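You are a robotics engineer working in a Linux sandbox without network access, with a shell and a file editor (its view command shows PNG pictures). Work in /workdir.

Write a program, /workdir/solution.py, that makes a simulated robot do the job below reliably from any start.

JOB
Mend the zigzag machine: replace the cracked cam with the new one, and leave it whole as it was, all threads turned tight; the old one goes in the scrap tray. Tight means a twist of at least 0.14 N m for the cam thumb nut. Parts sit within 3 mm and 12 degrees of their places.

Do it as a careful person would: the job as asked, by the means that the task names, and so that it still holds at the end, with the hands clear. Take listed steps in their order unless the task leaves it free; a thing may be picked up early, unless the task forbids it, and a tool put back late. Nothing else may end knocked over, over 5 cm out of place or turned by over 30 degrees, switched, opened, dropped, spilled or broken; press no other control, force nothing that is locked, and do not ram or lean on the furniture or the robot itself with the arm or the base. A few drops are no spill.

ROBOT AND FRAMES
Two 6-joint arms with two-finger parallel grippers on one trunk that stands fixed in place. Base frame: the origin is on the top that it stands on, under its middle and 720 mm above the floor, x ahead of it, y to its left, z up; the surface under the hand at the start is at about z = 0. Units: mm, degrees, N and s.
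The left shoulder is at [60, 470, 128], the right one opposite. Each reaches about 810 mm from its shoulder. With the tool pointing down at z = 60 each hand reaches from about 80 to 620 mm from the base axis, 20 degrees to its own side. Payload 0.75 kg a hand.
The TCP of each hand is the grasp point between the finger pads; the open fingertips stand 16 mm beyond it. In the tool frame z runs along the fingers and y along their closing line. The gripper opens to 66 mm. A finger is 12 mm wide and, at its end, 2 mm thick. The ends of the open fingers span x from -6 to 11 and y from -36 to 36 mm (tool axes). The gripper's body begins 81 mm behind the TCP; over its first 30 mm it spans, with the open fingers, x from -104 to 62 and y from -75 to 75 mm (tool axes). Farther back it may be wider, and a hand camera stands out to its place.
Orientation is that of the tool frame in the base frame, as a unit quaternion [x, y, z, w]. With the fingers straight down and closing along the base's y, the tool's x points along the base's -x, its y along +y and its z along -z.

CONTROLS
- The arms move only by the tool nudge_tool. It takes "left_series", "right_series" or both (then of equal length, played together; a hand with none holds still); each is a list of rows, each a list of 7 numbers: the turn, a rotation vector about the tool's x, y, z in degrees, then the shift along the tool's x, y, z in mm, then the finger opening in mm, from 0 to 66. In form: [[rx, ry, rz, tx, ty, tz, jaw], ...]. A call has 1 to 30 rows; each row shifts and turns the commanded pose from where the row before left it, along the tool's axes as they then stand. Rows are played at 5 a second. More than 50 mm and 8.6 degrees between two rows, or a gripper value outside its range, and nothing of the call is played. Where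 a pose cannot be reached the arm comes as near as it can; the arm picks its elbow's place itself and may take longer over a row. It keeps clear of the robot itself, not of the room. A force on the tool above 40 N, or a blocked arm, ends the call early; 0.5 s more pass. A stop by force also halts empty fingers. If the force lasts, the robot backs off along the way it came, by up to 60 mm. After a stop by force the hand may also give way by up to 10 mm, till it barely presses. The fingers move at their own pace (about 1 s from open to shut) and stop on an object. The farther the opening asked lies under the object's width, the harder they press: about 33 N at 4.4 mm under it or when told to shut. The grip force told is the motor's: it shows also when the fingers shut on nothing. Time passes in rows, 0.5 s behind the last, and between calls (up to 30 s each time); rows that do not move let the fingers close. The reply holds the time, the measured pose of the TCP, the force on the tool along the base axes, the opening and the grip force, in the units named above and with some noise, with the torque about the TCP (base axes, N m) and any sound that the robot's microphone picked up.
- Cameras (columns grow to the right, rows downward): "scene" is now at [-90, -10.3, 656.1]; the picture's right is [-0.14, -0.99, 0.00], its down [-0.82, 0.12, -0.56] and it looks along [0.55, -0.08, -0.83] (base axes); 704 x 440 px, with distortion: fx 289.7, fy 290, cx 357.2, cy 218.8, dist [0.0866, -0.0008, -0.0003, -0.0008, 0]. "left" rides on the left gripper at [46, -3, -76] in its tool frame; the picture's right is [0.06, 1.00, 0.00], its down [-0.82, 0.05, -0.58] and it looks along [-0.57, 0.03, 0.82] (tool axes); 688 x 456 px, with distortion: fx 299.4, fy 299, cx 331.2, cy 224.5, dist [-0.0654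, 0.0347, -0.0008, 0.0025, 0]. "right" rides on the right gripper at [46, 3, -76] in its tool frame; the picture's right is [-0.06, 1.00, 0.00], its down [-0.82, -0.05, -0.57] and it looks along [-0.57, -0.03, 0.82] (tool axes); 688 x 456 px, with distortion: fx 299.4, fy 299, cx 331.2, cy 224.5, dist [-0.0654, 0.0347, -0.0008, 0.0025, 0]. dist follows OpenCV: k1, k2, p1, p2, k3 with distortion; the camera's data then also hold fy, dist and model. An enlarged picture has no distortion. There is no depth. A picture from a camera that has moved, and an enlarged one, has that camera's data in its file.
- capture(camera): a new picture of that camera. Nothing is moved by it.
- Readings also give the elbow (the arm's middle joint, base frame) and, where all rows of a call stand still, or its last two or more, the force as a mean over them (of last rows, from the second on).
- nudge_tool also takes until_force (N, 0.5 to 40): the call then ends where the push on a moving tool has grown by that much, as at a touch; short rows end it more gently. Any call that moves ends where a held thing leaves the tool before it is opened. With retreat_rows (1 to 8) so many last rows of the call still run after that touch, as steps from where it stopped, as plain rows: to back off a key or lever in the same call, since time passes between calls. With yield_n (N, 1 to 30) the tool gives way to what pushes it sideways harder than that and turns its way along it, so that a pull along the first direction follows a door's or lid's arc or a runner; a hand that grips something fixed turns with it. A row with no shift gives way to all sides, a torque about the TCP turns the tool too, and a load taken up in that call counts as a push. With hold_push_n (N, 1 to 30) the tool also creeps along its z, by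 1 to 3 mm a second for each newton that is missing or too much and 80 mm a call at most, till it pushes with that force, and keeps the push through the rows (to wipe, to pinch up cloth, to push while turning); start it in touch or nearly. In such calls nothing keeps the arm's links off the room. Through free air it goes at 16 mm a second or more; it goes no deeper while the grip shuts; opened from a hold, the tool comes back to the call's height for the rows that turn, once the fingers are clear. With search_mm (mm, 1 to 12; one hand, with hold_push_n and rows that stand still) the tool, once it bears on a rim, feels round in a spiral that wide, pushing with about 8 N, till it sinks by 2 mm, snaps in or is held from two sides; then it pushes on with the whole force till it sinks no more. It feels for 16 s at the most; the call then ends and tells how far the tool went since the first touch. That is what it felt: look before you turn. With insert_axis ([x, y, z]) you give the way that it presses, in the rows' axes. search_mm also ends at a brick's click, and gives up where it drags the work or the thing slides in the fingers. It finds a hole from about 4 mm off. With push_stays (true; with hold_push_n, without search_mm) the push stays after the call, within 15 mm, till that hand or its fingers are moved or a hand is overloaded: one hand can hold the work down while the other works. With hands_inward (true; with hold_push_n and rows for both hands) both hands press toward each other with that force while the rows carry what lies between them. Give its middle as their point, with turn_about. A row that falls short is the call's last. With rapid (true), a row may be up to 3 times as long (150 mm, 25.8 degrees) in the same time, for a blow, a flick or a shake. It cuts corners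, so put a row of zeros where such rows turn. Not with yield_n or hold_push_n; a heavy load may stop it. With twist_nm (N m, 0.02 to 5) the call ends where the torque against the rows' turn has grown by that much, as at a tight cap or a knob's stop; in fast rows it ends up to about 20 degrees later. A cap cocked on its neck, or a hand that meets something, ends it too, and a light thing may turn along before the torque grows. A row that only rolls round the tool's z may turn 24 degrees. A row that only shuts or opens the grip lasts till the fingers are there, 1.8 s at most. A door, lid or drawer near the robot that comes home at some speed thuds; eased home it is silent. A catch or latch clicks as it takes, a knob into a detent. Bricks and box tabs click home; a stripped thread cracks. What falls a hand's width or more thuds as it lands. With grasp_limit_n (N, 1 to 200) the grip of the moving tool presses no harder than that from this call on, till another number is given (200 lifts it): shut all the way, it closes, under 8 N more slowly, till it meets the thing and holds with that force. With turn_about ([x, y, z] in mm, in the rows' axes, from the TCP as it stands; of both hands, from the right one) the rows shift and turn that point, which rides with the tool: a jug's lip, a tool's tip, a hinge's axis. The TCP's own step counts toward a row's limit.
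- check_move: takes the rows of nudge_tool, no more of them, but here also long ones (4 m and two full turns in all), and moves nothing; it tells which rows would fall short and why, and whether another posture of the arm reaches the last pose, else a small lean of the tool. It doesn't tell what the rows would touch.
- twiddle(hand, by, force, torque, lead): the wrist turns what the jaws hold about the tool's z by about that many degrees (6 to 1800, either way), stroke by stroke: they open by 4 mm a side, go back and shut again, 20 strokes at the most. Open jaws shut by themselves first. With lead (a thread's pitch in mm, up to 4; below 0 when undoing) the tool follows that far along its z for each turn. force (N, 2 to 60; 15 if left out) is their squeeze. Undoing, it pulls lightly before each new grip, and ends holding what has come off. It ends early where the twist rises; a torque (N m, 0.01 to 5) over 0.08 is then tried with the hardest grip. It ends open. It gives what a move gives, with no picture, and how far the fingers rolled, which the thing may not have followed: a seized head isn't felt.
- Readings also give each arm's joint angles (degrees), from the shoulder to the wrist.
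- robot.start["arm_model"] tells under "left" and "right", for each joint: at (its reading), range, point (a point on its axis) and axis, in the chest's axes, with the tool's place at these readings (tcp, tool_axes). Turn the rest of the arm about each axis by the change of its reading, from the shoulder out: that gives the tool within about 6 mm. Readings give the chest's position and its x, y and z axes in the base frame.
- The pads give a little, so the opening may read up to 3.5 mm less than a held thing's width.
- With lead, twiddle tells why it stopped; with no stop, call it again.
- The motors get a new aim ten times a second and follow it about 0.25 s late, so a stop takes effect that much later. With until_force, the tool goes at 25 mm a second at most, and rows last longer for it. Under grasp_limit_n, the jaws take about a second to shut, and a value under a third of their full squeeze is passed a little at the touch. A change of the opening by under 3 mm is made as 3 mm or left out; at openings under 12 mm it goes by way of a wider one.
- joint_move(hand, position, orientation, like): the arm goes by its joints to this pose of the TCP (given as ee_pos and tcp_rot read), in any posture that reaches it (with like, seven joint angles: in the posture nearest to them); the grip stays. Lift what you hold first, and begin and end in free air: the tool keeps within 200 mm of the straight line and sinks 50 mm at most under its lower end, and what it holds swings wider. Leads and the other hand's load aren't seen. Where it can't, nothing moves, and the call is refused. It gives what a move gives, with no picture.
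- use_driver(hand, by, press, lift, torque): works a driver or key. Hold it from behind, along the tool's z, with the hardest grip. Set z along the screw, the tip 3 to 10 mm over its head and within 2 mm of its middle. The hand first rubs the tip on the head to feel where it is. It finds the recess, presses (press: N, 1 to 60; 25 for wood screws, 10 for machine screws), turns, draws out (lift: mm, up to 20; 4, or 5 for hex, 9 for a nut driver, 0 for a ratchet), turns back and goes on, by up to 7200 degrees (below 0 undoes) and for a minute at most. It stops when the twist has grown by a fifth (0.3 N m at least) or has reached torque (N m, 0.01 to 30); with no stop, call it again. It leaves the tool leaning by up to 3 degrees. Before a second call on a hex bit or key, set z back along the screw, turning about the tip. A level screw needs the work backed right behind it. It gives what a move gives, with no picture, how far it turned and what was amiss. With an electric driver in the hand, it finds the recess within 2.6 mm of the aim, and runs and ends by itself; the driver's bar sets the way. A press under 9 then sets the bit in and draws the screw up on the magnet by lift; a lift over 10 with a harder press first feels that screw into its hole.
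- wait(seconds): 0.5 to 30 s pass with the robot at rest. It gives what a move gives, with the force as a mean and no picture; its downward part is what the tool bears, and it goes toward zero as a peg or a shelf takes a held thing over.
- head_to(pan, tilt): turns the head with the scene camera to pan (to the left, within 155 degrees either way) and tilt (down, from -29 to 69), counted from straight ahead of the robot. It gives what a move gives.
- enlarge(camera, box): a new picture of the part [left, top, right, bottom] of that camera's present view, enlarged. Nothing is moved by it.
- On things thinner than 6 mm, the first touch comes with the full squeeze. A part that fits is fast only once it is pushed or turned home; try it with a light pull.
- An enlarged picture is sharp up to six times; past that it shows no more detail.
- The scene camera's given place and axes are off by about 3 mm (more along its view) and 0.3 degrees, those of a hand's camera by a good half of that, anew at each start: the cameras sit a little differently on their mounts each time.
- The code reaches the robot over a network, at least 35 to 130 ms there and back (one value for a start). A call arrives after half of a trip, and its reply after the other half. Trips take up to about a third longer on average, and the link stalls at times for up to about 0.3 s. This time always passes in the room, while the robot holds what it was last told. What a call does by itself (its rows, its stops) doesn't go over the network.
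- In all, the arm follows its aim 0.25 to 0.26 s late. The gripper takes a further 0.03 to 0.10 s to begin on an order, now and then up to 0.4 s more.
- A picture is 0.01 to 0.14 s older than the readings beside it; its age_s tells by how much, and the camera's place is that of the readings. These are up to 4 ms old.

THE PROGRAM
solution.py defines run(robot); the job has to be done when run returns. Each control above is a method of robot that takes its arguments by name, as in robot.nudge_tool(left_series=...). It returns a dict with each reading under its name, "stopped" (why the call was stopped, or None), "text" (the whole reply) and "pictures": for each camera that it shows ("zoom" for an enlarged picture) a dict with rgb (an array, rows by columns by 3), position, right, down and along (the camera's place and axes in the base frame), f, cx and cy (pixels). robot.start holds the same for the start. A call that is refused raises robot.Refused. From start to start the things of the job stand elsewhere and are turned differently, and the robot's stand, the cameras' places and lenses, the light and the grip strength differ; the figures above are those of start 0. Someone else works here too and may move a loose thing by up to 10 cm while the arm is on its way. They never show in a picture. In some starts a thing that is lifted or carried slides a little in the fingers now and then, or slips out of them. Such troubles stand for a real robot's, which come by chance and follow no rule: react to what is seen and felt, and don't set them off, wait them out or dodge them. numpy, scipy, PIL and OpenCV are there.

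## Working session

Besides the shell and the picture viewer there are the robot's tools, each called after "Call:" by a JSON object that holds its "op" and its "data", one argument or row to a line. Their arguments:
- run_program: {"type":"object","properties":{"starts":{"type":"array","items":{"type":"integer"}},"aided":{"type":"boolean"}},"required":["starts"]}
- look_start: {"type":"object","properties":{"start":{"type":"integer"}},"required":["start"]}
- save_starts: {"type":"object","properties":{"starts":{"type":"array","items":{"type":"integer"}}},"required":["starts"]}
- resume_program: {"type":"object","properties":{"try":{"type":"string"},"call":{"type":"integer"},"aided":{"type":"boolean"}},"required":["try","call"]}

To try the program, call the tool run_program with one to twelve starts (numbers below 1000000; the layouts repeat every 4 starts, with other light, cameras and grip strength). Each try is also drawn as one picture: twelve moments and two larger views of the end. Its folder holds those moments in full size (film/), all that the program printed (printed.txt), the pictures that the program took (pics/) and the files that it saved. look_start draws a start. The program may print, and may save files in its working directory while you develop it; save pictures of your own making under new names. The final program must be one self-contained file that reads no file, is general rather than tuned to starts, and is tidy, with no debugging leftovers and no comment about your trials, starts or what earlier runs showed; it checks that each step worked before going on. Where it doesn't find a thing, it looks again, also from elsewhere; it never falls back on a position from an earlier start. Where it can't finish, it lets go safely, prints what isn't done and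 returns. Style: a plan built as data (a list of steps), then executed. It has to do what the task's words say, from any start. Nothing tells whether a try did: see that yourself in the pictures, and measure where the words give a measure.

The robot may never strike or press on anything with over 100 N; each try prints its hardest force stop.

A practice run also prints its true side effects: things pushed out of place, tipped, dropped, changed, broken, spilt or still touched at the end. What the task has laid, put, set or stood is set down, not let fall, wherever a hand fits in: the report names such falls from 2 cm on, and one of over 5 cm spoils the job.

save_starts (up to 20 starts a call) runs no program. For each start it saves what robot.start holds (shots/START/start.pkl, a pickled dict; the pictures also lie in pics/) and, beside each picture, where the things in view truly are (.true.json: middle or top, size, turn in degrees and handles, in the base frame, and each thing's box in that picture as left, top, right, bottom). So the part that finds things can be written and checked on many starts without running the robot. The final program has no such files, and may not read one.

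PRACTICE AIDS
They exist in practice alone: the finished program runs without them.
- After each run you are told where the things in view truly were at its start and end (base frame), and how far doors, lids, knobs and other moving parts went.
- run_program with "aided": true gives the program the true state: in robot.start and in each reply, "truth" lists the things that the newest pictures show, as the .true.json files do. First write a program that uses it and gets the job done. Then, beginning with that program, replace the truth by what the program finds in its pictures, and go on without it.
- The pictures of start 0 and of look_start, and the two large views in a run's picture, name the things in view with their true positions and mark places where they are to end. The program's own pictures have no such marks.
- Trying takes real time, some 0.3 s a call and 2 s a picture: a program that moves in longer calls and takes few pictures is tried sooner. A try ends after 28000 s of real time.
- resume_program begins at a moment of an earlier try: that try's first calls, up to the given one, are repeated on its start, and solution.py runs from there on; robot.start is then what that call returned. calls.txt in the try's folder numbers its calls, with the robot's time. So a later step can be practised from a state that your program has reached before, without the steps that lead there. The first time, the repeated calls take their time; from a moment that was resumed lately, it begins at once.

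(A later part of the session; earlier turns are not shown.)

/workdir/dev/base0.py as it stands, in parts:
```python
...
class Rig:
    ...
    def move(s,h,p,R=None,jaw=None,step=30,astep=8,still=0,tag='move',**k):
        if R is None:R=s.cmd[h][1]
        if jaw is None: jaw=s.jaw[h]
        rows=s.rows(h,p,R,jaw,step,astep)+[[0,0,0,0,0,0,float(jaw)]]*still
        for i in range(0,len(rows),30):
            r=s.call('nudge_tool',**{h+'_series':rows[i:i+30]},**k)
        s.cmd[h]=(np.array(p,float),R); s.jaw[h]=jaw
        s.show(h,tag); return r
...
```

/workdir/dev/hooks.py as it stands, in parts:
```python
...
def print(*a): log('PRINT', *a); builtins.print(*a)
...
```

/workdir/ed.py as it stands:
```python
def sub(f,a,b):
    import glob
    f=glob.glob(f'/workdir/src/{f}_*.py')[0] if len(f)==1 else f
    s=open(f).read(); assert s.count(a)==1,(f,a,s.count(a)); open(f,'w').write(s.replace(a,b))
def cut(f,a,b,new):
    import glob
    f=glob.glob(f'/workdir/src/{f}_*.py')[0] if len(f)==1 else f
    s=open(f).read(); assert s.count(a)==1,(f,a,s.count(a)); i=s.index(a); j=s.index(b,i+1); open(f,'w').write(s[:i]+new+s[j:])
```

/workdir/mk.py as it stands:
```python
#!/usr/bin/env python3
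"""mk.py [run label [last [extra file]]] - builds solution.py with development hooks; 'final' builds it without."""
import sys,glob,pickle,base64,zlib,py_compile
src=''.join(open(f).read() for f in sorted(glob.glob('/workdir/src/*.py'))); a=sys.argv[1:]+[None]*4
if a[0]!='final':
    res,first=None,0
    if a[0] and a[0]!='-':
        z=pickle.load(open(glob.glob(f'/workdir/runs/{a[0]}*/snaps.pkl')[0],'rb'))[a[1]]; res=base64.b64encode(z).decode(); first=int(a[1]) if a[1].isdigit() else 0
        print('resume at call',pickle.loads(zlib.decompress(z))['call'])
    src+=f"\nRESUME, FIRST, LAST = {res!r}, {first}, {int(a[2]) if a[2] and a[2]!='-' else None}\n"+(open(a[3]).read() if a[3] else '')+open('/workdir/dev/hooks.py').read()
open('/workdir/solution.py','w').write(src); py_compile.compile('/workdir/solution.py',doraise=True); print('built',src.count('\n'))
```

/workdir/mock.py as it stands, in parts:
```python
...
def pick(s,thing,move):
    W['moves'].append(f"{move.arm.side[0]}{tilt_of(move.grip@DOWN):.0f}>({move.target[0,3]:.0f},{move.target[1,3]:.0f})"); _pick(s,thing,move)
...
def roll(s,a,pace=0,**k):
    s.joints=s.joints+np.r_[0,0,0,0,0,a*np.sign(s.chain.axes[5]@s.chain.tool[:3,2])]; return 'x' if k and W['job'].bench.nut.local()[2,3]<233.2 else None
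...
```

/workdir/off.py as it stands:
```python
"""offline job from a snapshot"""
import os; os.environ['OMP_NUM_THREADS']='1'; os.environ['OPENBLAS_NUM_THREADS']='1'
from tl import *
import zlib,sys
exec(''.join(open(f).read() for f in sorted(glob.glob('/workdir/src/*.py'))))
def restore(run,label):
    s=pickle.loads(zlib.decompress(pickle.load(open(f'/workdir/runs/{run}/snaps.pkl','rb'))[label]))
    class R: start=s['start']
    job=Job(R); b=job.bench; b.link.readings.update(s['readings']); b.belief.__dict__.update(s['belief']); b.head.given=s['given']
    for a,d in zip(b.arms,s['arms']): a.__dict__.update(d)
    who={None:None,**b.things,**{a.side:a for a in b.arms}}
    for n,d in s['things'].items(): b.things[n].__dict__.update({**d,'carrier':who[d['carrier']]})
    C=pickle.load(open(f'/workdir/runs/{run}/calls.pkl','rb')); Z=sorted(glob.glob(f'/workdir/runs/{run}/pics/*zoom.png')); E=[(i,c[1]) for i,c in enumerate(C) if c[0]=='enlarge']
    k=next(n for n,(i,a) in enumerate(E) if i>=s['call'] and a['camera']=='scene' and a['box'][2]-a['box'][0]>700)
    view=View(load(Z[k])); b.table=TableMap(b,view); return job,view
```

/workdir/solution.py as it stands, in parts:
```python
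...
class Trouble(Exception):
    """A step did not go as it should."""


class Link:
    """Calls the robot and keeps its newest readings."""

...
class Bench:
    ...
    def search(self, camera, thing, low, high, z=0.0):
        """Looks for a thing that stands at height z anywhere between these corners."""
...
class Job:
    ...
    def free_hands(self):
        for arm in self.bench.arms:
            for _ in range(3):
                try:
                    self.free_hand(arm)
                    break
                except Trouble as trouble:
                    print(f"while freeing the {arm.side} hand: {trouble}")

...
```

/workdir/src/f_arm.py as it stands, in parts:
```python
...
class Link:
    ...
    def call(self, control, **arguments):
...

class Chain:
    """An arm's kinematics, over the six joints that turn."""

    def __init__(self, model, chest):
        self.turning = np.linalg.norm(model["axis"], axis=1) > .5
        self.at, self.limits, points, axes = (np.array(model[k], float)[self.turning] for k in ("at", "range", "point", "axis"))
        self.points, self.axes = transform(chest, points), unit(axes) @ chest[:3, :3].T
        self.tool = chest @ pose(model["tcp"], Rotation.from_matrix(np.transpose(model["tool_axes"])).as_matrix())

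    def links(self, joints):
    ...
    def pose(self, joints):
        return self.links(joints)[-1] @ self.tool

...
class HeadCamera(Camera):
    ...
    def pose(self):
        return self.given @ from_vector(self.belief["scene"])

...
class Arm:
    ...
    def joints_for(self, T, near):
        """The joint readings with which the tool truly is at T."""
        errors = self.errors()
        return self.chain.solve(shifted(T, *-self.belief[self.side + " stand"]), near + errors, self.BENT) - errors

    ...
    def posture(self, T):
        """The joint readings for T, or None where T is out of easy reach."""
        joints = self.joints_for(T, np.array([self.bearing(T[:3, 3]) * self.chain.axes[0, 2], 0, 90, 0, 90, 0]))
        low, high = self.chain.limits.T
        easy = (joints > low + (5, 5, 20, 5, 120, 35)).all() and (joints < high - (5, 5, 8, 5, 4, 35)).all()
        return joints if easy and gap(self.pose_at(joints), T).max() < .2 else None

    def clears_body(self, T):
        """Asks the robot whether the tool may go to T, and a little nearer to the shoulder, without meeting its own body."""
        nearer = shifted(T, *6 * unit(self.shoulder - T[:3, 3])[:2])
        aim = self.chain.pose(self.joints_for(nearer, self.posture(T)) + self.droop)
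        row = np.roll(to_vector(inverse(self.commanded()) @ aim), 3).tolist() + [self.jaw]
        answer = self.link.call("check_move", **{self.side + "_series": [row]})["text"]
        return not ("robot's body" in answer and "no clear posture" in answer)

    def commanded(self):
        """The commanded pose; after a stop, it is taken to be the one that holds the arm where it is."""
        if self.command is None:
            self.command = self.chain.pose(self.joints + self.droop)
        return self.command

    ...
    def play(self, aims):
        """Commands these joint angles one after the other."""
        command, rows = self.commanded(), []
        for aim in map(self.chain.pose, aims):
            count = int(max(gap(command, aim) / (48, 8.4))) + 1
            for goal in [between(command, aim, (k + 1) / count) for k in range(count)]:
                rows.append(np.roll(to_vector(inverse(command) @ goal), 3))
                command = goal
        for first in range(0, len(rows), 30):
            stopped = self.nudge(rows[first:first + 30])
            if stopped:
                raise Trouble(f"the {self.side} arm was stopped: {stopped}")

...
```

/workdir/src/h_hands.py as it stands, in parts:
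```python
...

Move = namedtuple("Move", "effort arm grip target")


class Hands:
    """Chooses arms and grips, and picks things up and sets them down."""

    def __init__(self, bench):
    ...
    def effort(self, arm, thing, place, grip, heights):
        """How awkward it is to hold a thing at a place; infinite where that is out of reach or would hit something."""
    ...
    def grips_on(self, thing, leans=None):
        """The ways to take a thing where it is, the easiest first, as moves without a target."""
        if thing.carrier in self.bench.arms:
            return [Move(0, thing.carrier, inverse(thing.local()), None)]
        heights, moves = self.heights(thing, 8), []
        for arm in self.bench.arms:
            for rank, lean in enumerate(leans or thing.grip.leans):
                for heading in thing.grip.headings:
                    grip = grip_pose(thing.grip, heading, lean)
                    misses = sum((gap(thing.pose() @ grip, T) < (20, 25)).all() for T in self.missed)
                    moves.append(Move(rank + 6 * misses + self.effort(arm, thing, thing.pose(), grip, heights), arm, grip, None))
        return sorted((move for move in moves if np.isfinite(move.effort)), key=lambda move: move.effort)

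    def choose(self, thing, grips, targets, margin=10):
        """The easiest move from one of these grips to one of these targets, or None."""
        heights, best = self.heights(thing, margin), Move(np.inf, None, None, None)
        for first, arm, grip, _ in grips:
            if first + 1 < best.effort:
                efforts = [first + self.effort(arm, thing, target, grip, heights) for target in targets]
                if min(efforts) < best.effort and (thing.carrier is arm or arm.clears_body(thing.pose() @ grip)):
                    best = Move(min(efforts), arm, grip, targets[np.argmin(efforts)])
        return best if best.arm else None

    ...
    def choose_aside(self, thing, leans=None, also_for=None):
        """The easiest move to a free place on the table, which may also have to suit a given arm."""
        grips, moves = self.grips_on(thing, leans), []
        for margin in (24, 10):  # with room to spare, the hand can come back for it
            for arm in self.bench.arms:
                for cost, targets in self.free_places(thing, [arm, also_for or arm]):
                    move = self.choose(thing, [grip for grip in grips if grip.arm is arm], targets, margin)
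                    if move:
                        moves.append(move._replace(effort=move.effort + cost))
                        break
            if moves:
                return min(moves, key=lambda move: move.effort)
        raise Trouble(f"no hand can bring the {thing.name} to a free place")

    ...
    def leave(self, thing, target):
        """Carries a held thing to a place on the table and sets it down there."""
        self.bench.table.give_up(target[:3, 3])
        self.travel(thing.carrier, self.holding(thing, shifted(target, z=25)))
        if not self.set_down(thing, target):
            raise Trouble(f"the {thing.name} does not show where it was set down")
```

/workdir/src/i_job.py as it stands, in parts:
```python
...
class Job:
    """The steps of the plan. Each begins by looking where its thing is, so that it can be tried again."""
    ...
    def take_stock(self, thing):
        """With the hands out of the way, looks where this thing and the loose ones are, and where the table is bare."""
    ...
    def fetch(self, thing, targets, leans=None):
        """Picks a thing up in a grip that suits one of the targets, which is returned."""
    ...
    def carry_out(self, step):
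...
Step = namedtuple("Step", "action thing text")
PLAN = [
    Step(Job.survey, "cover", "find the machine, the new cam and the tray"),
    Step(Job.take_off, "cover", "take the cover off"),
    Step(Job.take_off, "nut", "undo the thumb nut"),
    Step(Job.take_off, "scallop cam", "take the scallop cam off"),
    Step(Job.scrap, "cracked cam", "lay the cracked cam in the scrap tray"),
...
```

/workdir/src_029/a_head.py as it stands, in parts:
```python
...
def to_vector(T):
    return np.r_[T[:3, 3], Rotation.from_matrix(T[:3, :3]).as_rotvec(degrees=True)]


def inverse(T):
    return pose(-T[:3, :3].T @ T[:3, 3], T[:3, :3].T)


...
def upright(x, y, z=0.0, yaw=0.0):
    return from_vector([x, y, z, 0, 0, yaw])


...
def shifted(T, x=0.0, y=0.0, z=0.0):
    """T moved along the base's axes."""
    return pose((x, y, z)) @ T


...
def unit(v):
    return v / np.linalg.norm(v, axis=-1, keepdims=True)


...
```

```bash
cd /workdir && sed -n '403,416p' runs/038_start2/log.txt | cut -c1-250; echo; sed -n '226,247p' runs/038_start3/log.txt | cut -c1-250; echo; sed -n '198,205p;455,461p' runs/038_start3/log.txt | cut -c1-200
```

```text
[543]   see#79 new cam by scene: ok  sup 0.95 n 58 sh [0.92 1.   1.  ] step [-0.6  0.7 -0.1  0.   0.   0. ] m2 0.3 -> [368.9 511.7  -0.1] yaw 119.8 tilt 0.0 TRUE [373.0, 510.0, 8.0] yaw 119.0 tilt 0 z [0.0, 16.0]
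[545] choose new cam (np.float64(6.4), 'left', 'az', 0, 'lean', 12, array([252., 268.,   0.,  70.,   0.])) cpu 0.9
[547]   l glide t=566 tips [371.6 511.3  62.7] miss [-0.4 -0.4  1.7] [ 0.  -0.5 -0.3] q [ -9  -9 131   3  44  -9] F [1.9, -1.1, 3.9] jaw 37.6/0.2
[548]   see#80 new cam by left: ok  sup 0.98 n 60 sh [0.97 1.   1.  ] step [ 0.5 -0.5  0.  -0.  -0.1  0.1] m2 0.1 -> [368.9 511.8  -0.1] yaw 119.8 tilt 0.0 TRUE [373.0, 510.0, 8.0] yaw 119.0 tilt 0 z [0.0, 16.0]
[549]   l glide t=569 tips [372.6 511.1  30.2] miss [ 0.6 -0.7  1.6] [-0.1 -0.1 -0.1] q [ -9  -5 134   3  37  -9] F [1.6, 0.8, 4.6] jaw 37.6/0.1
[550]   see#81 new cam by left: BAD sup 0.00 n 0 sh [0. 0. 0.] step [0. 0. 0. 0. 0. 0.] m2 0.0  TRUE [297.0, 482.0, 8.0] yaw 114.0 tilt 0 z [0.0, 16.0]
[551]   see#82 new cam by left: BAD sup 0.00 n 0 sh [0. 0. 0.] step [0. 0. 0. 0. 0. 0.] m2 0.0  TRUE [297.0, 482.0, 8.0] yaw 114.0 tilt 0 z [0.0, 16.0]
[551] PRINT there: the new cam is not where it was
[552]   l glide t=577 tips [299.8 471.1 308.2] miss [-0.4  0.9  1.3] [-0.2 -0.5 -0. ] q [  0 -20  92   0 107   2] F [1.1, 1.5, -0.4] jaw 37.6/0.1
[554]   see#83 tray by scene: ok  sup 1.00 n 80 sh [1.] step [-0.  0.  0. -0.  0.  0.] m2 0.0 -> [ 150.  -259.9   -0.1] yaw 0.6 tilt 0.1 TRUE [145.0, -260.0, 13.0] yaw 0.0 tilt 0 z [0.0, 25.0]
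[555]   see#84 new cam by scene: BAD sup 0.00 n 0 sh [0. 0. 0.] step [0. 0. 0. 0. 0. 0.] m2 0.0  TRUE [297.0, 482.0, 8.0] yaw 114.0 tilt 0 z [0.0, 16.0]
[556]   see#85 new cam by scene: BAD sup 0.00 n 0 sh [0. 0. 0.] step [0. 0. 0. 0. 0. 0.] m2 0.0  TRUE [297.0, 482.0, 8.0] yaw 114.0 tilt 0 z [0.0, 16.0]
[558]   see#87 new cam by scene: ok  sup 0.95 n 58 sh [0.92 1.   1.  ] step [-0.   0.  -0.   0.  -0.  -4.9] m2 0.4 -> [293.4 483.4  -0. ] yaw 115.1 tilt 0.0 TRUE [297.0, 482.0, 8.0] yaw 114.0 tilt 0 z [0.0, 16.0]
[560] choose new cam (np.float64(6.1), 'left', 'az', -5, 'lean', 12, array([252., 268.,   0.,  70.,   0.])) cpu 1.2

[252]   see#37 new cam by left: ok  sup 0.98 n 48 sh [0.96 1.   1.  ] step [-0.   0.   0.  -0.   0.   0.2] m2 0.0 -> [363.7 512.4  22.3] yaw 79.8 tilt 1.0 TRUE [366.0, 514.0, 31.0] yaw 80.0 tilt 1 z [22.0, 39.0]
[253]   l glide t=267 tips [364.7 509.6  12.5] miss [-1.7 -2.6 -3.4] [ 0.2  0.6 -0.2] q [ -7  -2 136  -2  35  -1] F [1.0, -1.4, 3.4] jaw 24.6/32.9
[254]   l glide t=269 tips [368.6 510.2   8.9] miss [ 2.2 -1.9  4. ] [ 0.5 -0.5 -0.6] q [ -7  -2 136  -2  33  -2] F [-2.7, -1.7, 19.7] jaw 24.6/33.4
[254] PRESS new cam to 0.0 depth 5 -> -1.0 TRUE [369.0, 512.0, 8.0] yaw 80.0 tilt 0 z [0.0, 16.0]
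[255]   l glide t=270 tips [368.7 510.1   9.2] miss [ 0.1 -0.1  0.3] [ 0.  -0.1  0. ] q [ -7  -2 136  -2  33  -2] F [3.9, 1.6, 1.7] jaw 24.6/33.0
[256]   l set_jaw t=271 tips [368.3 510.    9. ] [37] {} -> 37.5 T [-0.02, -0.12, 0.07] q [ -7  -2 136  -2  33  -2] F [2.4, 1.6, 0.3] jaw 37.5/0.0
[257]   l glide t=273 tips [364.4 509.3  37.9] miss [-3.9 -0.7 -2.1] [ 0.2  0.9 -0.2] q [ -7  -6 134  -2  40  -1] F [-0.1, -0.9, -6.1] jaw 37.5/0.1
[258]   see#38 new cam by left: ok  sup 1.00 n 61 sh [1. 1. 1.] step [-0.  -0.   0.1  0.  -0.1  0.7] m2 0.1 -> [366.3 509.9   0. ] yaw 80.2 tilt 0.0 TRUE [369.0, 512.0, 8.0] yaw 80.0 tilt 0 z [0.0, 16.0]
[259]   l glide t=278 tips [298.3 469.6 304.8] miss [-2.  -0.8 -2.7] [ 0.2  0.6 -0.4] q [  1 -19  92  -3 108   2] F [0.2, 1.1, -2.0] jaw 37.5/0.0
[261]   see#39 tray by scene: ok  sup 1.00 n 80 sh [1.] step [ 0. -0.  0. -0.  0.  0.] m2 0.0 -> [ 144.2 -263.3    0.2] yaw 0.0 tilt 0.1 TRUE [145.0, -260.0, 13.0] yaw 0.0 tilt 0 z [0.0, 25.0]
[262]   see#40 new cam by scene: ok  sup 0.95 n 58 sh [0.92 1.   1.  ] step [-1.2 -0.3 -0.1 -0.   0.   0. ] m2 0.4 -> [366.3 508.9  -0. ] yaw 80.2 tilt 0.0 TRUE [369.0, 512.0, 8.0] yaw 80.0 tilt 0 z [0.0, 16.0]
[264] choose new cam (np.float64(2.4), 'left', 'az', 5, 'lean', 12, array([199., 370.,   0.,  60.,   0.])) cpu 0.4
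[266]   l glide t=285 tips [368.  508.3  61.3] miss [-1.4 -0.8  0.3] [-0.2  0.2 -0.2] q [ -7  -9 131  -1  45  -1] F [0.2, -1.0, 3.9] jaw 37.5/0.1
[267]   see#41 new cam by left: BAD sup 0.04 n 2 sh [0.06 0.   0.  ] step [ 2.9 -3.2  2.9 -0.6 -0.4  0.1] m2 2.1  TRUE [417.0, 536.0, 8.0] yaw 78.0 tilt 0 z [0.0, 16.0]
[268]   see#42 new cam by left: BAD sup 0.05 n 3 sh [0.08 0.   0.  ] step [ 2.  -2.9  3.1 -0.5 -0.3 -1.7] m2 1.1  TRUE [417.0, 536.0, 8.0] yaw 78.0 tilt 0 z [0.0, 16.0]
[268] PRINT there: the new cam is not where it was
[269]   l glide t=293 tips [300.5 470.4 309.2] miss [0.2 0.  1.7] [-0.1 -0.1  0.3] q [  0 -19  91  -2 108   2] F [1.9, 2.0, 1.2] jaw 37.5/0.1
[271]   see#43 tray by scene: ok  sup 1.00 n 80 sh [1.] step [-0.  0.  0. -0. -0. -0.] m2 0.0 -> [ 144.3 -263.2    0.2] yaw 0.0 tilt 0.1 TRUE [145.0, -260.0, 13.0] yaw 0.0 tilt 0 z [0.0, 25.0]
[272]   see#44 new cam by scene: BAD sup 0.00 n 0 sh [0. 0. 0.] step [0. 0. 0. 0. 0. 0.] m2 0.0  TRUE [417.0, 536.0, 8.0] yaw 78.0 tilt 0 z [0.0, 16.0]
[273]   see#45 new cam by scene: BAD sup 0.00 n 0 sh [0. 0. 0.] step [0. 0. 0. 0. 0. 0.] m2 0.0  TRUE [417.0, 536.0, 8.0] yaw 78.0 tilt 0 z [0.0, 16.0]
[275]   see#47 new cam by scene: ok  sup 0.95 n 58 sh [0.92 1.   1.  ] step [-0.2  0.1 -0.1 -0.   0.  -5.7] m2 0.5 -> [414.4 532.5  -0. ] yaw 78.3 tilt 0.0 TRUE [417.0, 536.0, 8.0] yaw 78.0 tilt 0 z [0.0, 16.0]
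[277] choose new cam (np.float64(4.5), 'left', 'az', 3, 'lean', 12, array([199., 370.,   0.,  60.,   0.])) cpu 0.3

[240]   l set_jaw t=239 tips [365.6 398.4   9.8] [0] {} -> 24.6 T [-0.11, 0.16, 0.03] q [ 14  -1 135  -2  34   1] F [0.2, 0.4, 3.5] jaw 24.6/33.1
[241]   see#35 new cam by left: ok  sup 0.98 n 48 sh [0.96 1.   1.  ] step [ 0.7  0.6 -0.  -0.  -0.1  0.1] m2 0.6 -> [363.8 399.1  -0.1] yaw 60.7 tilt 0.2 TRUE [366.0, 402.0, 8.0] yaw 61.0 tilt 0 z [0
[242]   l glide t=241 tips [363.7 399.1  29.9] miss [-2.3  0.7  0.2] [0.1 0.3 0.1] q [ 14  -4 134  -2  38   1] F [1.0, -0.2, -5.6] jaw 24.6/33.0
[244]   l glide t=250 tips [200.4 370.   37.1] miss [-0.8  0.7  2.2] [0.1 0.1 0.4] q [ 43 -35 157 -10  47  35] F [0.2, 1.2, 4.1] jaw 24.6/33.1
[245]   see#36 new cam by left: ok  sup 0.98 n 48 sh [0.96 1.   1.  ] step [ 0.   0.  -0.   0.  -0.2  0. ] m2 0.0 -> [198.4 370.8  27.1] yaw 60.4 tilt 0.2 TRUE [200.0, 374.0, 35.0] yaw 60.0 tilt 0 z [
[246]   l glide t=252 tips [201.  370.9  16.1] miss [-0.3  1.6  0.2] [-0.1  0.1  0.3] q [ 42 -31 159 -10  40  35] F [-2.5, -1.7, 3.3] jaw 24.6/33.2
[247] NOTE nudge_tool {} | left hand out of reach, approached as far as the arm can: row 4 (row 4: the arm would meet the robot's body; short by 3.0 mm and 0.0 degrees)
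[247] PRINT there: the left arm was stopped: a pose is out of reach
[449]   see#92 new cam by left: ok  sup 0.95 n 47 sh [0.92 1.   1.  ] step [-0.2 -0.5  0.1 -0.2  0.  -0.4] m2 0.4 -> [366.  396.4  -0. ] yaw -40.6 tilt 0.2 TRUE [370.0, 398.0, 8.0] yaw -41.0 tilt 0 z 
[450]   l glide t=563 tips [366.1 394.7  28.2] miss [-2.3 -0.5 -1. ] [-0.2  0.2 -0.1] q [ 12  -4 133   3  37 -15] F [0.4, 0.2, -6.9] jaw 24.3/33.0
[452]   l glide t=570 tips [222.1 403.5  34.1] miss [ 1.3  0.4 -0.1] [-0.3 -0.  -0.2] q [ 14 -34 157   7  45 -34] F [-0.4, -1.4, 3.9] jaw 24.3/33.3
[453]   see#93 new cam by left: ok  sup 0.98 n 48 sh [0.96 1.   1.  ] step [-0.1 -0.   0.  -0.1  0.  -0.1] m2 0.0 -> [220.7 405.2  25. ] yaw -60.2 tilt 0.4 TRUE [224.0, 407.0, 34.0] yaw -60.0 tilt 0 z
[454]   l glide t=573 tips [220.5 403.9  15.3] miss [-0.3  0.9  0.1] [-0.2 -0.   0.5] q [ 15 -31 160   8  39 -34] F [1.2, 1.1, 3.9] jaw 24.3/32.7
[455] NOTE nudge_tool {} | left hand out of reach, approached as far as the arm can: row 3 (row 3: the arm would meet the robot's body; short by 3.0 mm and 0.0 degrees)
[455] PRINT there: the left arm was stopped: a pose is out of reach
```

```bash
cd /workdir && cat > /tmp/e.py <<'EOF'
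import sys; sys.path.insert(0,'/workdir')
from ed import *
cut('h', "                efforts = [first + self.effort(arm, thing, target, grip, heights) for target in targets]", "        return best if best.arm else None", '''                moves = [Move(first + self.effort(arm, thing, target, grip, heights), arm, grip, target) for target in targets]
                moves = easiest_first(moves, best.effort)
                if moves and (thing.carrier is arm or arm.clears_body(thing.pose() @ grip)):
                    best = next((move for move in moves if arm.clears_body(move.target @ grip)), best)
''')
sub('h', "        return sorted((move for move in moves if np.isfinite(move.effort)), key=lambda move: move.effort)\n", "        return easiest_first(moves)\n")
sub('h', "                return min(moves, key=lambda move: move.effort)\n", "                return easiest_first(moves)[0]\n")
sub('h', '''Move = namedtuple("Move", "effort arm grip target")
''', '''Move = namedtuple("Move", "effort arm grip target")


def easiest_first(moves, limit=np.inf):
    return sorted((move for move in moves if move.effort < limit), key=lambda move: move.effort)
''')
sub('f', '''        """Asks the robot whether the tool may go to T, and a little nearer to the shoulder, without meeting its own body."""
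        nearer = shifted(T, *6 * unit(self.shoulder - T[:3, 3])[:2])''', '''        """Asks the robot whether the tool may go to T, and a little lower and nearer, without meeting its own body."""
        nearer = shifted(T, *5 * unit(self.shoulder - T[:3, 3])[:2], -6)''')
EOF
python3 /tmp/e.py
cat > dev/t12.py <<'EOF'

SPOTS = [[(109, 318), (199, 370), (69, 318), (219, 405), (169, 378), (139, 267)], [(199, 267), (80, 270), (135, 350), (219, 405), (165, 258), (195, 395)]]
def experiment(robot):
    job = Job(robot); b = job.bench; H = job.hands
    job.carry_out(PLAN[0]); cam = b.things['new cam']
    spots = SPOTS[int(robot.start['pictures']['scene']['rgb'].sum()) % 2]
    for x, y in spots:
        def there(job, cam):
            job.take_stock(cam)
            best = H.choose(cam, H.grips_on(cam)[:6], [upright(x, y, 0, yaw) for yaw in range(0, 360, 10)], 0)
            if not best: return print('cannot put at', x, y)
            job.pick(cam, best); H.leave(cam, best.target); print('put at', x, y)
        def back(job, cam):
            job.take_stock(cam); seat = b.machine.pose() @ upright(0, 0, 290)
            job.fetch(cam, [seat]); print('  picked from', cam.pose()[:2, 3].round()); H.leave(cam, H.choose_aside(cam).target)
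        job.carry_out(Step(there, 'new cam', 'there')); job.carry_out(Step(back, 'new cam', 'back'))
EOF
./mk.py - - - dev/t12.py; python3 mock.py 0:4; sed -n '/def choose(/,/def free_places/p' src/h_hands.py
```

```text
built 1716
  0 ok   m(195,5,0) cam(165,320,-131) tray(145,-260,0) leaf[ 432. -310.] [] 
  1 ok   m(244,-23,-1) cam(204,-247,93) tray(215,336,-2) leaf[507. 354.] [] 
  2 ok   m(167,52,-12) cam(204,372,169) tray(87,-189,-10) leaf[ 477. -330.] [] 
  3 ok   m(233,-13,3) cam(196,309,-169) tray(199,-295,3) leaf[ 439. -322.] [] 
    def choose(self, thing, grips, targets, margin=10):
        """The easiest move from one of these grips to one of these targets, or None."""
        heights, best = self.heights(thing, margin), Move(np.inf, None, None, None)
        for first, arm, grip, _ in grips:
            if first + 1 < best.effort:
                moves = [Move(first + self.effort(arm, thing, target, grip, heights), arm, grip, target) for target in targets]
                moves = easiest_first(moves, best.effort)
                if moves and (thing.carrier is arm or arm.clears_body(thing.pose() @ grip)):
                    best = next((move for move in moves if arm.clears_body(move.target @ grip)), best)
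        return best if best.arm else None

    def free_places(self, thing, arms):
```

Call:
{"op": "run_program", "data": {
  "starts": [2,3],
  "aided": true
}}

```text
start 2: the program ran to its end; ended at 551 s after 399 calls; force stops 0; side effects: none; picture: runs/039_start2/film.png
truly, at the start (base frame, mm): new cam middle [165.0, 320.0, 8.0], turned -65.0 degrees; top cover middle [195.0, 57.0, 230.0], turned -90.0 degrees; scrap tray top [145.0, -260.0, 4.0], turned -90.0 degrees; leaflet middle [464.0, -315.0, 133.0], turned -74.0 degrees; fabric bolt middle [360.0, -800.0, 203.0], turned -91.0 degrees; scrap tray middle [145.0, -260.0, 13.0], turned -90.0 degrees
truly, at the end (base frame, mm): new cam middle [371.0, 509.0, 8.0], turned 10.0 degrees; top cover middle [195.0, 57.0, 230.0], turned -90.0 degrees; scrap tray top [145.0, -260.0, 4.0], turned -90.0 degrees; leaflet middle [464.0, -315.0, 133.0], turned -74.0 degrees; fabric bolt middle [360.0, -800.0, 203.0], turned -91.0 degrees; scrap tray middle [145.0, -260.0, 13.0], turned -90.0 degrees
cannot put at 199 267
  picked from [167. 319.]
put at 80 270
  picked from [ 84. 267.]
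put at 135 350
back: the new cam had to be moved to a handier place first
  picked from [366. 398.]
there: the new cam is not where it was
put at 219 405
  picked from [218. 403.]
cannot put at 165 258
  picked from [366. 399.]
put at 195 395
back: the new cam had to be moved to a handier place first
  picked from [365. 399.]

start 3: the program ran to its end; ended at 631 s after 524 calls; force stops 0; side effects: none; picture: runs/039_start3/film.png
truly, at the start (base frame, mm): new cam middle [165.0, 320.0, 8.0], turned -65.0 degrees; top cover middle [195.0, 57.0, 230.0], turned -90.0 degrees; scrap tray top [145.0, -260.0, 4.0], turned -90.0 degrees; leaflet middle [427.0, -336.0, 133.0], turned -93.0 degrees; fabric bolt middle [360.0, -800.0, 203.0], turned -91.0 degrees; scrap tray middle [145.0, -260.0, 13.0], turned -90.0 degrees
truly, at the end (base frame, mm): new cam middle [371.0, 407.0, 8.0], turned 91.0 degrees; top cover middle [195.0, 57.0, 230.0], turned -90.0 degrees; scrap tray top [145.0, -260.0, 4.0], turned -90.0 degrees; leaflet middle [427.0, -336.0, 133.0], turned -93.0 degrees; fabric bolt middle [360.0, -800.0, 203.0], turned -91.0 degrees; zigzag machine middle [195.0, 55.0, 122.0], turned -90.0 degrees; scrap tray middle [145.0, -260.0, 13.0], turned -90.0 degrees
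put at 109 318
  picked from [110. 317.]
put at 199 370
  picked from [203. 366.]
put at 69 318
back: the left arm was stopped: a pose is out of reach
back: the left arm was stopped: a pose is out of reach
back: the left arm was stopped: a pose is out of reach
back: the left arm was stopped: a pose is out of reach
back: the left arm was stopped: a pose is out of reach
put at 219 405
back: the new cam is not where it was
  picked from [303. 383.]
cannot put at 169 378
  picked from [415. 402.]
put at 139 267
  picked from [145. 265.]
```

```bash
cd /workdir; n=$(grep -n "put at 69 318" runs/039_start3/log.txt | cut -d: -f1); sed -n "$((n+1)),$((n+62))p" runs/039_start3/log.txt | grep -v "see#\|check_move" | cut -c1-250; grep -n "NOTE nudge" runs/039_start3/log.txt | cut -c1-220
```

```text
[273]   l glide t=266 tips [298.4 469.9 309.5] miss [-1.8 -0.5  2. ] [-0.1 -0.1 -0.3] q [  0 -20  91  -2 108   2] F [-2.1, -0.5, -4.2] jaw 37.5/0.1
[279] choose new cam (np.float64(12.7), 'left', 'az', 180, 'lean', 12, array([193.9 ,   2.81, 289.8 ,   0.07,   0.05])) cpu 0.1
[281]   l glide t=278 tips [ 63.4 319.4  62.2] miss [-2.1 -0.4  1.1] [-0.3 -0.1 -0.4] q [  73  -32  150   10   65 -111] F [-2.9, -1.1, 3.3] jaw 37.5/0.0
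[283]   l glide t=281 tips [ 65.8 318.3  30.1] miss [ 0.3 -1.5  1.3] [-0.1 -0.3 -0.1] q [  73  -27  154   11   56 -113] F [-0.8, -1.5, 3.2] jaw 37.5/0.1
[284]   l trim t=282 tips [ 65.8 318.9  30. ] miss [ 0.3 -1.   1.2] [-0.  -0.3 -0.1] q [  73  -27  154   11   56 -113] F [-0.8, -4.2, 0.3] jaw 37.5/0.1
[286] NOTE nudge_tool {} | left hand out of reach, approached as far as the arm can: row 2 (row 2: the arm would meet the robot's body; short by 5.0 mm and 0.0 degrees)
[286] PRINT back: the left arm was stopped: a pose is out of reach
[288]   l glide t=295 tips [298.  468.4 305.5] miss [-2.3 -2.  -2. ] [ 0.6  0.5 -0.6] q [  1 -20  92  -3 108   2] F [-1.2, -0.1, -2.4] jaw 37.5/0.1
[294] choose new cam (np.float64(18.6), 'left', 'az', 180, 'lean', 12, array([193.87,   2.96, 289.78,   0.08,   0.06])) cpu 0.1
[296]   l glide t=306 tips [ 67.9 318.8  62.8] miss [ 2.4 -1.   1.6] [-0.3 -0.2  0.4] q [  72  -32  150   10   65 -112] F [0.1, -0.9, 3.8] jaw 37.5/0.1
[297]   l trim t=307 tips [ 66.2 320.6  63.2] miss [0.6 0.8 2. ] [0.1 0.2 0.1] q [  72  -32  150   10   66 -112] F [0.6, -2.8, 0.4] jaw 37.5/0.1
[299]   l glide t=310 tips [ 66.9 319.1  31.6] miss [ 1.4 -0.7  2.8] [-0.1 -0.3  0.1] q [  73  -27  154   11   57 -113] F [0.8, 1.1, 4.4] jaw 37.5/0.0
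[300]   l trim t=311 tips [ 66.6 319.5  31.5] miss [ 1.1 -0.3  2.7] [-0.1 -0.2  0.1] q [  72  -27  154   11   57 -114] F [1.2, -2.1, -0.7] jaw 37.2/0.0
[302] NOTE nudge_tool {} | left hand out of reach, approached as far as the arm can: row 3 (row 3: the arm would meet the robot's body; short by 6.0 mm and 0.0 degrees)
[302] PRINT back: the left arm was stopped: a pose is out of reach
[304]   l glide t=324 tips [298.4 466.4 304.6] miss [-1.9 -4.  -2.9] [ 0.7  0.4 -1.2] q [  2 -20  92  -3 108   2] F [-3.7, -0.4, -4.7] jaw 37.5/0.0
[310] choose new cam (np.float64(24.6), 'left', 'az', 180, 'lean', 12, array([193.87,   3.02, 289.76,   0.09,   0.06])) cpu 0.1
[312]   l glide t=335 tips [ 62.5 321.   60.4] miss [-3.   1.2 -0.8] [-0.3  0.   0.1] q [  73  -33  150   10   65 -111] F [2.9, 0.9, 1.2] jaw 37.5/0.0
[313]   l trim t=336 tips [ 65.3 319.9  61.4] miss [-0.2  0.1  0.2] [-0.8 -0.9  0.6] q [  74  -33  150   10   64 -110] F [2.0, -0.3, -2.6] jaw 37.5/0.1
[315] NOTE nudge_tool {} | left hand out of reach, approached as far as the arm can: row 6 (row 6: the arm would meet the robot's body; short by 7.0 mm and 0.0 degrees)
[315] PRINT back: the left arm was stopped: a pose is out of reach
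[317]   l glide t=350 tips [298.8 466.  304.8] miss [-1.5 -4.4 -2.7] [ 1.   0.6 -0.3] q [  2 -20  92  -3 108   3] F [-2.0, 0.3, -4.4] jaw 37.5/0.0
[323] choose new cam (np.float64(30.6), 'left', 'az', 180, 'lean', 12, array([193.89,   3.06, 289.75,   0.09,   0.06])) cpu 0.1
[325]   l glide t=361 tips [ 67.6 320.4  59.6] miss [ 2.1  0.7 -1.7] [-0.   0.1 -0.1] q [  72  -32  150   10   65 -112] F [1.1, -1.1, 3.8] jaw 37.5/0.1
[327] NOTE nudge_tool {} | left hand out of reach, approached as far as the arm can: row 6 (row 6: the arm would meet the robot's body; short by 5.0 mm and 0.0 degrees)
[327] PRINT back: the left arm was stopped: a pose is out of reach
[329]   l glide t=375 tips [298.6 467.2 306. ] miss [-1.7 -3.2 -1.5] [ 0.6  0.5 -0.6] q [  1 -20  92  -3 108   2] F [-2.2, -0.6, -4.2] jaw 37.5/0.2
[335] choose new cam (np.float64(36.6), 'left', 'az', 180, 'lean', 12, array([193.89,   3.09, 289.74,   0.1 ,   0.06])) cpu 0.1
[337]   l glide t=386 tips [ 66.1 317.6  60.6] miss [ 0.6 -2.1 -0.8] [-0.2  0.  -0.4] q [  73  -31  150   10   65 -112] F [-1.0, -0.7, 3.1] jaw 37.5/0.0
[339] NOTE nudge_tool {} | left hand out of reach, approached as far as the arm can: row 6 (row 6: the arm would meet the robot's body; short by 4.0 mm and 0.0 degrees)
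[339] PRINT back: the left arm was stopped: a pose is out of reach
[341]   l glide t=400 tips [299.6 467.4 302.9] miss [-0.7 -3.  -4.6] [ 0.6  0.6 -0.5] q [  1 -20  92  -3 108   2] F [-2.7, 0.8, -4.6] jaw 37.5/0.0
[347] choose new cam (np.float64(3.0), 'left', 'az', -105, 'lean', 0, array([219., 405.,   0., -10.,   0.])) cpu 0.1
[349]   l glide t=409 tips [ 67.5 317.3  60.7] miss [-0.3  0.7 -0.7] [ 0.1 -0.  -0.2] q [ 89 -34 150  -2  63 -15] F [1.4, -0.9, 3.4] jaw 37.5/0.1
[351]   l glide t=412 tips [ 68.  316.6  27.4] miss [ 0.2  0.1 -1. ] [-0.2  0.1 -0.2] q [ 88 -29 154  -2  53 -15] F [-2.0, -0.9, 2.9] jaw 37.5/0.2
[353]   l glide t=414 tips [ 66.7 316.    8.4] miss [-1.1 -0.5 -0.8] [0.2 0.1 0. ] q [ 89 -24 156  -2  47 -15] F [2.3, -1.6, 3.3] jaw 37.5/0.0
288:[286] NOTE nudge_tool {} | left hand out of reach, approached as far as the arm can: row 2 (row 2: the arm would meet the robot's body; short by 5.0 mm and 0.0 degrees)
301:[302] NOTE nudge_tool {} | left hand out of reach, approached as far as the arm can: row 3 (row 3: the arm would meet the robot's body; short by 6.0 mm and 0.0 degrees)
311:[315] NOTE nudge_tool {} | left hand out of reach, approached as far as the arm can: row 6 (row 6: the arm would meet the robot's body; short by 7.0 mm and 0.0 degrees)
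320:[327] NOTE nudge_tool {} | left hand out of reach, approached as far as the arm can: row 6 (row 6: the arm would meet the robot's body; short by 5.0 mm and 0.0 degrees)
329:[339] NOTE nudge_tool {} | left hand out of reach, approached as far as the arm can: row 6 (row 6: the arm would meet the robot's body; short by 4.0 mm and 0.0 degrees)
```

```bash
cd /workdir && cat > /tmp/e.py <<'EOF'
import sys; sys.path.insert(0,'/workdir')
from ed import *
cut('f', "    def clears_body(self, T):", "    def commanded(self):", '''    def clears_body(self, T):
        """Asks the robot whether the tool may come down to T, and a little lower and nearer, without meeting its own body."""
        nearer, joints = shifted(T, *5 * unit(self.shoulder - T[:3, 3])[:2]), self.posture(T)
        way = [self.joints_for(shifted(nearer, z=z), joints) for z in (50, 36, 22, 8, -6)]
        aims = [self.commanded()] + [self.chain.pose(q + self.droop) for q in [(self.joints + way[0]) / 2] + way]
        rows = [[*row_between(a, b), self.jaw] for a, b in zip(aims, aims[1:])]
        return "robot's body" not in self.link.call("check_move", **{self.side + "_series": rows})["text"]

''')
sub('f', "rows.append(np.roll(to_vector(inverse(command) @ goal), 3))", "rows.append(row_between(command, goal))")
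sub('f', '''class Chain:
''', '''def row_between(A, B):
    """The turn and the shift that take the tool from A to B."""
    return np.roll(to_vector(inverse(A) @ B), 3).tolist()


class Chain:
''')
sub('h', '''                    moves.append(Move(rank + 6 * misses + self.effort(arm, thing, thing.pose(), grip, heights), arm, grip, None))
''', '''                    if misses < 2:
                        moves.append(Move(rank + 6 * misses + self.effort(arm, thing, thing.pose(), grip, heights), arm, grip, None))
''')
EOF
python3 /tmp/e.py
cat > dev/t12.py <<'EOF'

SPOTS = [[(69, 318), (109, 318), (199, 370), (45, 305), (169, 378), (60, 335)], [(65, 326), (80, 270), (135, 350), (219, 405), (100, 295), (195, 395)]]
def experiment(robot):
    job = Job(robot); b = job.bench; H = job.hands
    job.carry_out(PLAN[0]); cam = b.things['new cam']
    spots = SPOTS[int(robot.start['pictures']['scene']['rgb'].sum()) % 2]
    for x, y in spots:
        def there(job, cam):
            job.take_stock(cam)
            best = H.choose(cam, H.grips_on(cam)[:6], [upright(x, y, 0, yaw) for yaw in range(0, 360, 10)], 0)
            if not best: return print('cannot put at', x, y)
            job.pick(cam, best); H.leave(cam, best.target); print('put at', x, y)
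        def back(job, cam):
            job.take_stock(cam); seat = b.machine.pose() @ upright(0, 0, 290)
            job.fetch(cam, [seat]); print('  picked from', cam.pose()[:2, 3].round()); H.leave(cam, H.choose_aside(cam).target)
        job.carry_out(Step(there, 'new cam', 'there')); job.carry_out(Step(back, 'new cam', 'back'))
EOF
./mk.py - - - dev/t12.py; python3 mock.py 0:2
```

```text
built 1722
  0 ok   m(195,5,0) cam(165,320,-131) tray(145,-260,0) leaf[ 432. -310.] [] 
  1 ok   m(244,-23,-1) cam(204,-247,93) tray(215,336,-2) leaf[507. 354.] [] 
```

Call:
{"op": "run_program", "data": {
  "starts": [2,3,5],
  "aided": true
}}

```text
start 2: the program ran to its end; ended at 698 s after 501 calls; force stops 0; side effects: none; picture: runs/040_start2/film.png
truly, at the start (base frame, mm): new cam middle [165.0, 320.0, 8.0], turned -65.0 degrees; top cover middle [195.0, 57.0, 230.0], turned -90.0 degrees; scrap tray top [145.0, -260.0, 4.0], turned -90.0 degrees; leaflet middle [464.0, -315.0, 133.0], turned -74.0 degrees; fabric bolt middle [360.0, -800.0, 203.0], turned -91.0 degrees; scrap tray middle [145.0, -260.0, 13.0], turned -90.0 degrees
truly, at the end (base frame, mm): new cam middle [370.0, 510.0, 8.0], turned -50.0 degrees; top cover middle [195.0, 57.0, 230.0], turned -90.0 degrees; scrap tray top [145.0, -260.0, 4.0], turned -90.0 degrees; leaflet middle [464.0, -315.0, 133.0], turned -74.0 degrees; fabric bolt middle [360.0, -800.0, 203.0], turned -91.0 degrees; scrap tray middle [145.0, -260.0, 13.0], turned -90.0 degrees
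put at 65 326
  picked from [ 65. 327.]
there: the new cam is not where it was
put at 80 270
back: the new cam had to be moved to a handier place first
  picked from [366. 399.]
put at 135 350
back: the new cam had to be moved to a handier place first
  picked from [366. 400.]
put at 219 405
  picked from [224. 403.]
put at 100 295
  picked from [104. 291.]
put at 195 395
back: the new cam had to be moved to a handier place first
  picked from [363. 401.]

start 3: the program ran to its end; ended at 660 s after 536 calls; force stops 1, the hardest at 41 N; side effects: none; picture: runs/040_start3/film.png
truly, at the start (base frame, mm): new cam middle [165.0, 320.0, 8.0], turned -65.0 degrees; top cover middle [195.0, 57.0, 230.0], turned -90.0 degrees; scrap tray top [145.0, -260.0, 4.0], turned -90.0 degrees; leaflet middle [427.0, -336.0, 133.0], turned -93.0 degrees; fabric bolt middle [360.0, -800.0, 203.0], turned -91.0 degrees; scrap tray middle [145.0, -260.0, 13.0], turned -90.0 degrees
truly, at the end (base frame, mm): new cam middle [370.0, 518.0, 8.0], turned -10.0 degrees; top cover middle [195.0, 57.0, 230.0], turned -90.0 degrees; scrap tray top [145.0, -260.0, 4.0], turned -90.0 degrees; leaflet middle [427.0, -336.0, 133.0], turned -93.0 degrees; fabric bolt middle [360.0, -800.0, 203.0], turned -91.0 degrees; scrap tray middle [145.0, -260.0, 13.0], turned -90.0 degrees
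put at 69 318
  picked from [ 71. 318.]
put at 109 318
  picked from [111. 316.]
put at 199 370
  picked from [203. 368.]
there: the left arm was stopped: stopped in row 6 (left hand): the force on the tool passed its limit at 41 N (the readings are from after the stop); the commanded pose is now the measured one
put at 45 305
  picked from [ 45. 302.]
put at 169 378
back: the new cam had to be moved to a handier place first
  picked from [365. 403.]
put at 60 335
back: the new cam had to be moved to a handier place first
  picked from [364. 400.]

start 5: the program ran to its end; ended at 621 s after 658 calls; force stops 0; side effects: none; picture: runs/040_start5/film.png
truly, at the start (base frame, mm): new cam middle [165.0, 320.0, 8.0], turned -65.0 degrees; top cover middle [195.0, 57.0, 230.0], turned -90.0 degrees; scrap tray top [145.0, -260.0, 4.0], turned -90.0 degrees; leaflet middle [425.0, -315.0, 133.0], turned -81.0 degrees; fabric bolt middle [360.0, -800.0, 203.0], turned -91.0 degrees; scrap tray middle [145.0, -260.0, 13.0], turned -90.0 degrees
truly, at the end (base frame, mm): new cam middle [365.0, 515.0, 8.0], turned 10.0 degrees; top cover middle [195.0, 57.0, 230.0], turned -90.0 degrees; scrap tray top [145.0, -260.0, 4.0], turned -90.0 degrees; leaflet middle [425.0, -315.0, 133.0], turned -81.0 degrees; fabric bolt middle [360.0, -800.0, 203.0], turned -91.0 degrees; scrap tray middle [145.0, -260.0, 13.0], turned -90.0 degrees
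put at 69 318
  picked from [ 74. 316.]
put at 109 318
  picked from [111. 313.]
put at 199 370
  picked from [199. 368.]
put at 45 305
  picked from [ 43. 304.]
put at 169 378
back: the new cam had to be moved to a handier place first
  picked from [362. 399.]
put at 60 335
back: the new cam had to be moved to a handier place first
  picked from [363. 398.]
```

```bash
cd /workdir && grep -l "take the cover off: the cover is not where it was\|the tray is not where it was\|the cracked cam is not where it was" runs/0[23]*/printed.txt; for f in $(grep -l "take the cover off: the cover is not where it was\|the tray is not where it was" runs/0[23]*/printed.txt); do d=$(dirname $f); echo == $d; cat $f | cut -c1-200; grep -B4 -m1 "PRINT.*\(cover\|tray\) is not where it was" $d/log.txt | cut -c1-230; done
```

```text
runs/025_start11/printed.txt
runs/027_start35/printed.txt
runs/027_start42/printed.txt
runs/028_start2/printed.txt
== runs/025_start11
lay the cracked cam in the scrap tray: the tray is not where it was
the nut holds a twist of 0.30 N m
Done: the new cam is in, the machine is whole and the cracked cam lies in the tray.
[193]   r glide t=272 tips [194.7   3.8 259. ] miss [-0.3 -1.7 -1.8] [-0.3 -0.   0. ] q [75 21 53  0 92  0] F [-4.3, -15.1, -8.8] jaw 24.5/32.6
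[194]   r glide t=277 tips [ 149.5 -262.7  126.8] miss [ 0.6 -1.2  3.9] [ 0.5 -0.2 -0.1] q [ 70 -32 136  -3  62  16] F [1.1, 0.4, 3.9] jaw 24.5/33.1
[195]   r trim t=278 tips [ 149.3 -262.6  124.6] miss [ 0.4 -1.1  1.7] [ 0.7 -0.2 -0.2] q [ 70 -32 137  -3  61  16] F [2.1, 4.5, 1.9] jaw 24.5/32.9
[196]   see#66 tray by right: BAD sup 0.29 n 5 sh [0.29] step [ 0.8  0.4  0.3  0.1 -0.1 -0.1] m2 0.1  TRUE [145.0, -260.0, 13.0] yaw 0.0 tilt 0 z [0.0, 25.0]
[196] PRINT lay the cracked cam in the scrap tray: the tray is not where it was
== runs/027_start35
take the cover off: the cover is not where it was
the nut holds a twist of 0.22 N m
Done: the new cam is in, the machine is whole and the cracked cam lies in the tray.
[ 24]   l trim t=35 tips [197.7  45.3 283.5] miss [-1.1  0.2  1. ] [ 0.2 -0.  -0.3] q [ 69  12  60   5  98 -17] F [-2.4, 3.3, -5.3] jaw 43.9/0.0
[ 25]   see#9 cover by left: ok  sup 0.83 n 47 sh [0.97 0.42] step [-0.8  0.1 -0.1 -0.1 -0.2 -0.3] m2 1.8 -> [198.9  48.3 189.9] yaw -0.5 tilt 0.1 TRUE [195.0, 57.0, 230.0] yaw 0.0 tilt 0 z [190.0, 270.0]
[ 26]   l glide t=37 tips [199.1  45.2 255.8] miss [ 0.2 -0.   0.4] [-0.2 -0.1  0. ] q [ 69  10  69   5  91 -17] F [4.4, -12.2, 6.0] jaw 43.9/0.1
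[ 27]   see#10 cover by left: BAD sup 0.48 n 27 sh [0.53 0.35] step [-1.   0.7  0.1  0.   0.  -0.1] m2 2.1  TRUE [195.0, 58.0, 230.0] yaw 0.0 tilt 0 z [190.0, 270.0]
[ 27] PRINT take the cover off: the cover is not where it was
```

```bash
cd /workdir && cat > /tmp/e.py <<'EOF'
import sys; sys.path.insert(0,'/workdir')
from ed import *
sub('f', '''    """A step did not go as it should."""
''', '''    """A step did not go as it should."""


TROUBLES = (Trouble, np.linalg.LinAlgError, cv2.error)  # a fit that breaks down is met in the same way
''')
sub('i', '''                except Trouble as trouble:
                    print(f"while freeing''', '''                except TROUBLES as trouble:
                    print(f"while freeing''')
sub('i', '''            except Trouble as trouble:
                print(f"{step.text}''', '''            except TROUBLES as trouble:
                print(f"{step.text}''')
EOF
python3 /tmp/e.py; ./mk.py final; python3 -m pyflakes solution.py 2>&1 | head
python3 - <<'EOF'
import ast,re,collections
s=open('/workdir/solution.py').read(); t=ast.parse(s)
names=[n.name for n in ast.walk(t) if isinstance(n,(ast.FunctionDef,ast.ClassDef))]
for n in t.body+[m for c in t.body if isinstance(c,ast.ClassDef) for m in c.body]:
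    if isinstance(n,ast.Assign): names+=[x.id for tg in n.targets for x in ast.walk(tg) if isinstance(x,ast.Name)]
names+=[n.attr for n in ast.walk(t) if isinstance(n,ast.Attribute) and isinstance(n.ctx,ast.Store)]
print('used once:',sorted({n for n in names if len(re.findall(r'\b'+n+r'\b',s))<2}))
for f in ast.walk(t):
    if isinstance(f,ast.FunctionDef):
        st={n.id for n in ast.walk(f) if isinstance(n,ast.Name) and isinstance(n.ctx,ast.Store)}|{a.arg for a in f.args.args}
        ld={n.id for n in ast.walk(f) if isinstance(n,ast.Name) and isinstance(n.ctx,ast.Load)}
        u=st-ld-{'_','self'}
        if u: print('unused in',f.name,u)
print('long lines',[(i+1,len(l)) for i,l in enumerate(s.split('\n')) if len(l)>128])
print([l for l in s.split('\n') if re.search(r'truth|open\(|pickle|debug|TODO',l)])
EOF
```

```text
built 1597
python3.13: No module named pyflakes
used once: ['__getitem__', 'ray', 'run', 'shares', 'wrapped']
unused in seen_from {'eye'}
long lines [(306, 132), (322, 132), (681, 129), (949, 137), (1001, 132), (1069, 133), (1392, 133), (1466, 131)]
[]
```

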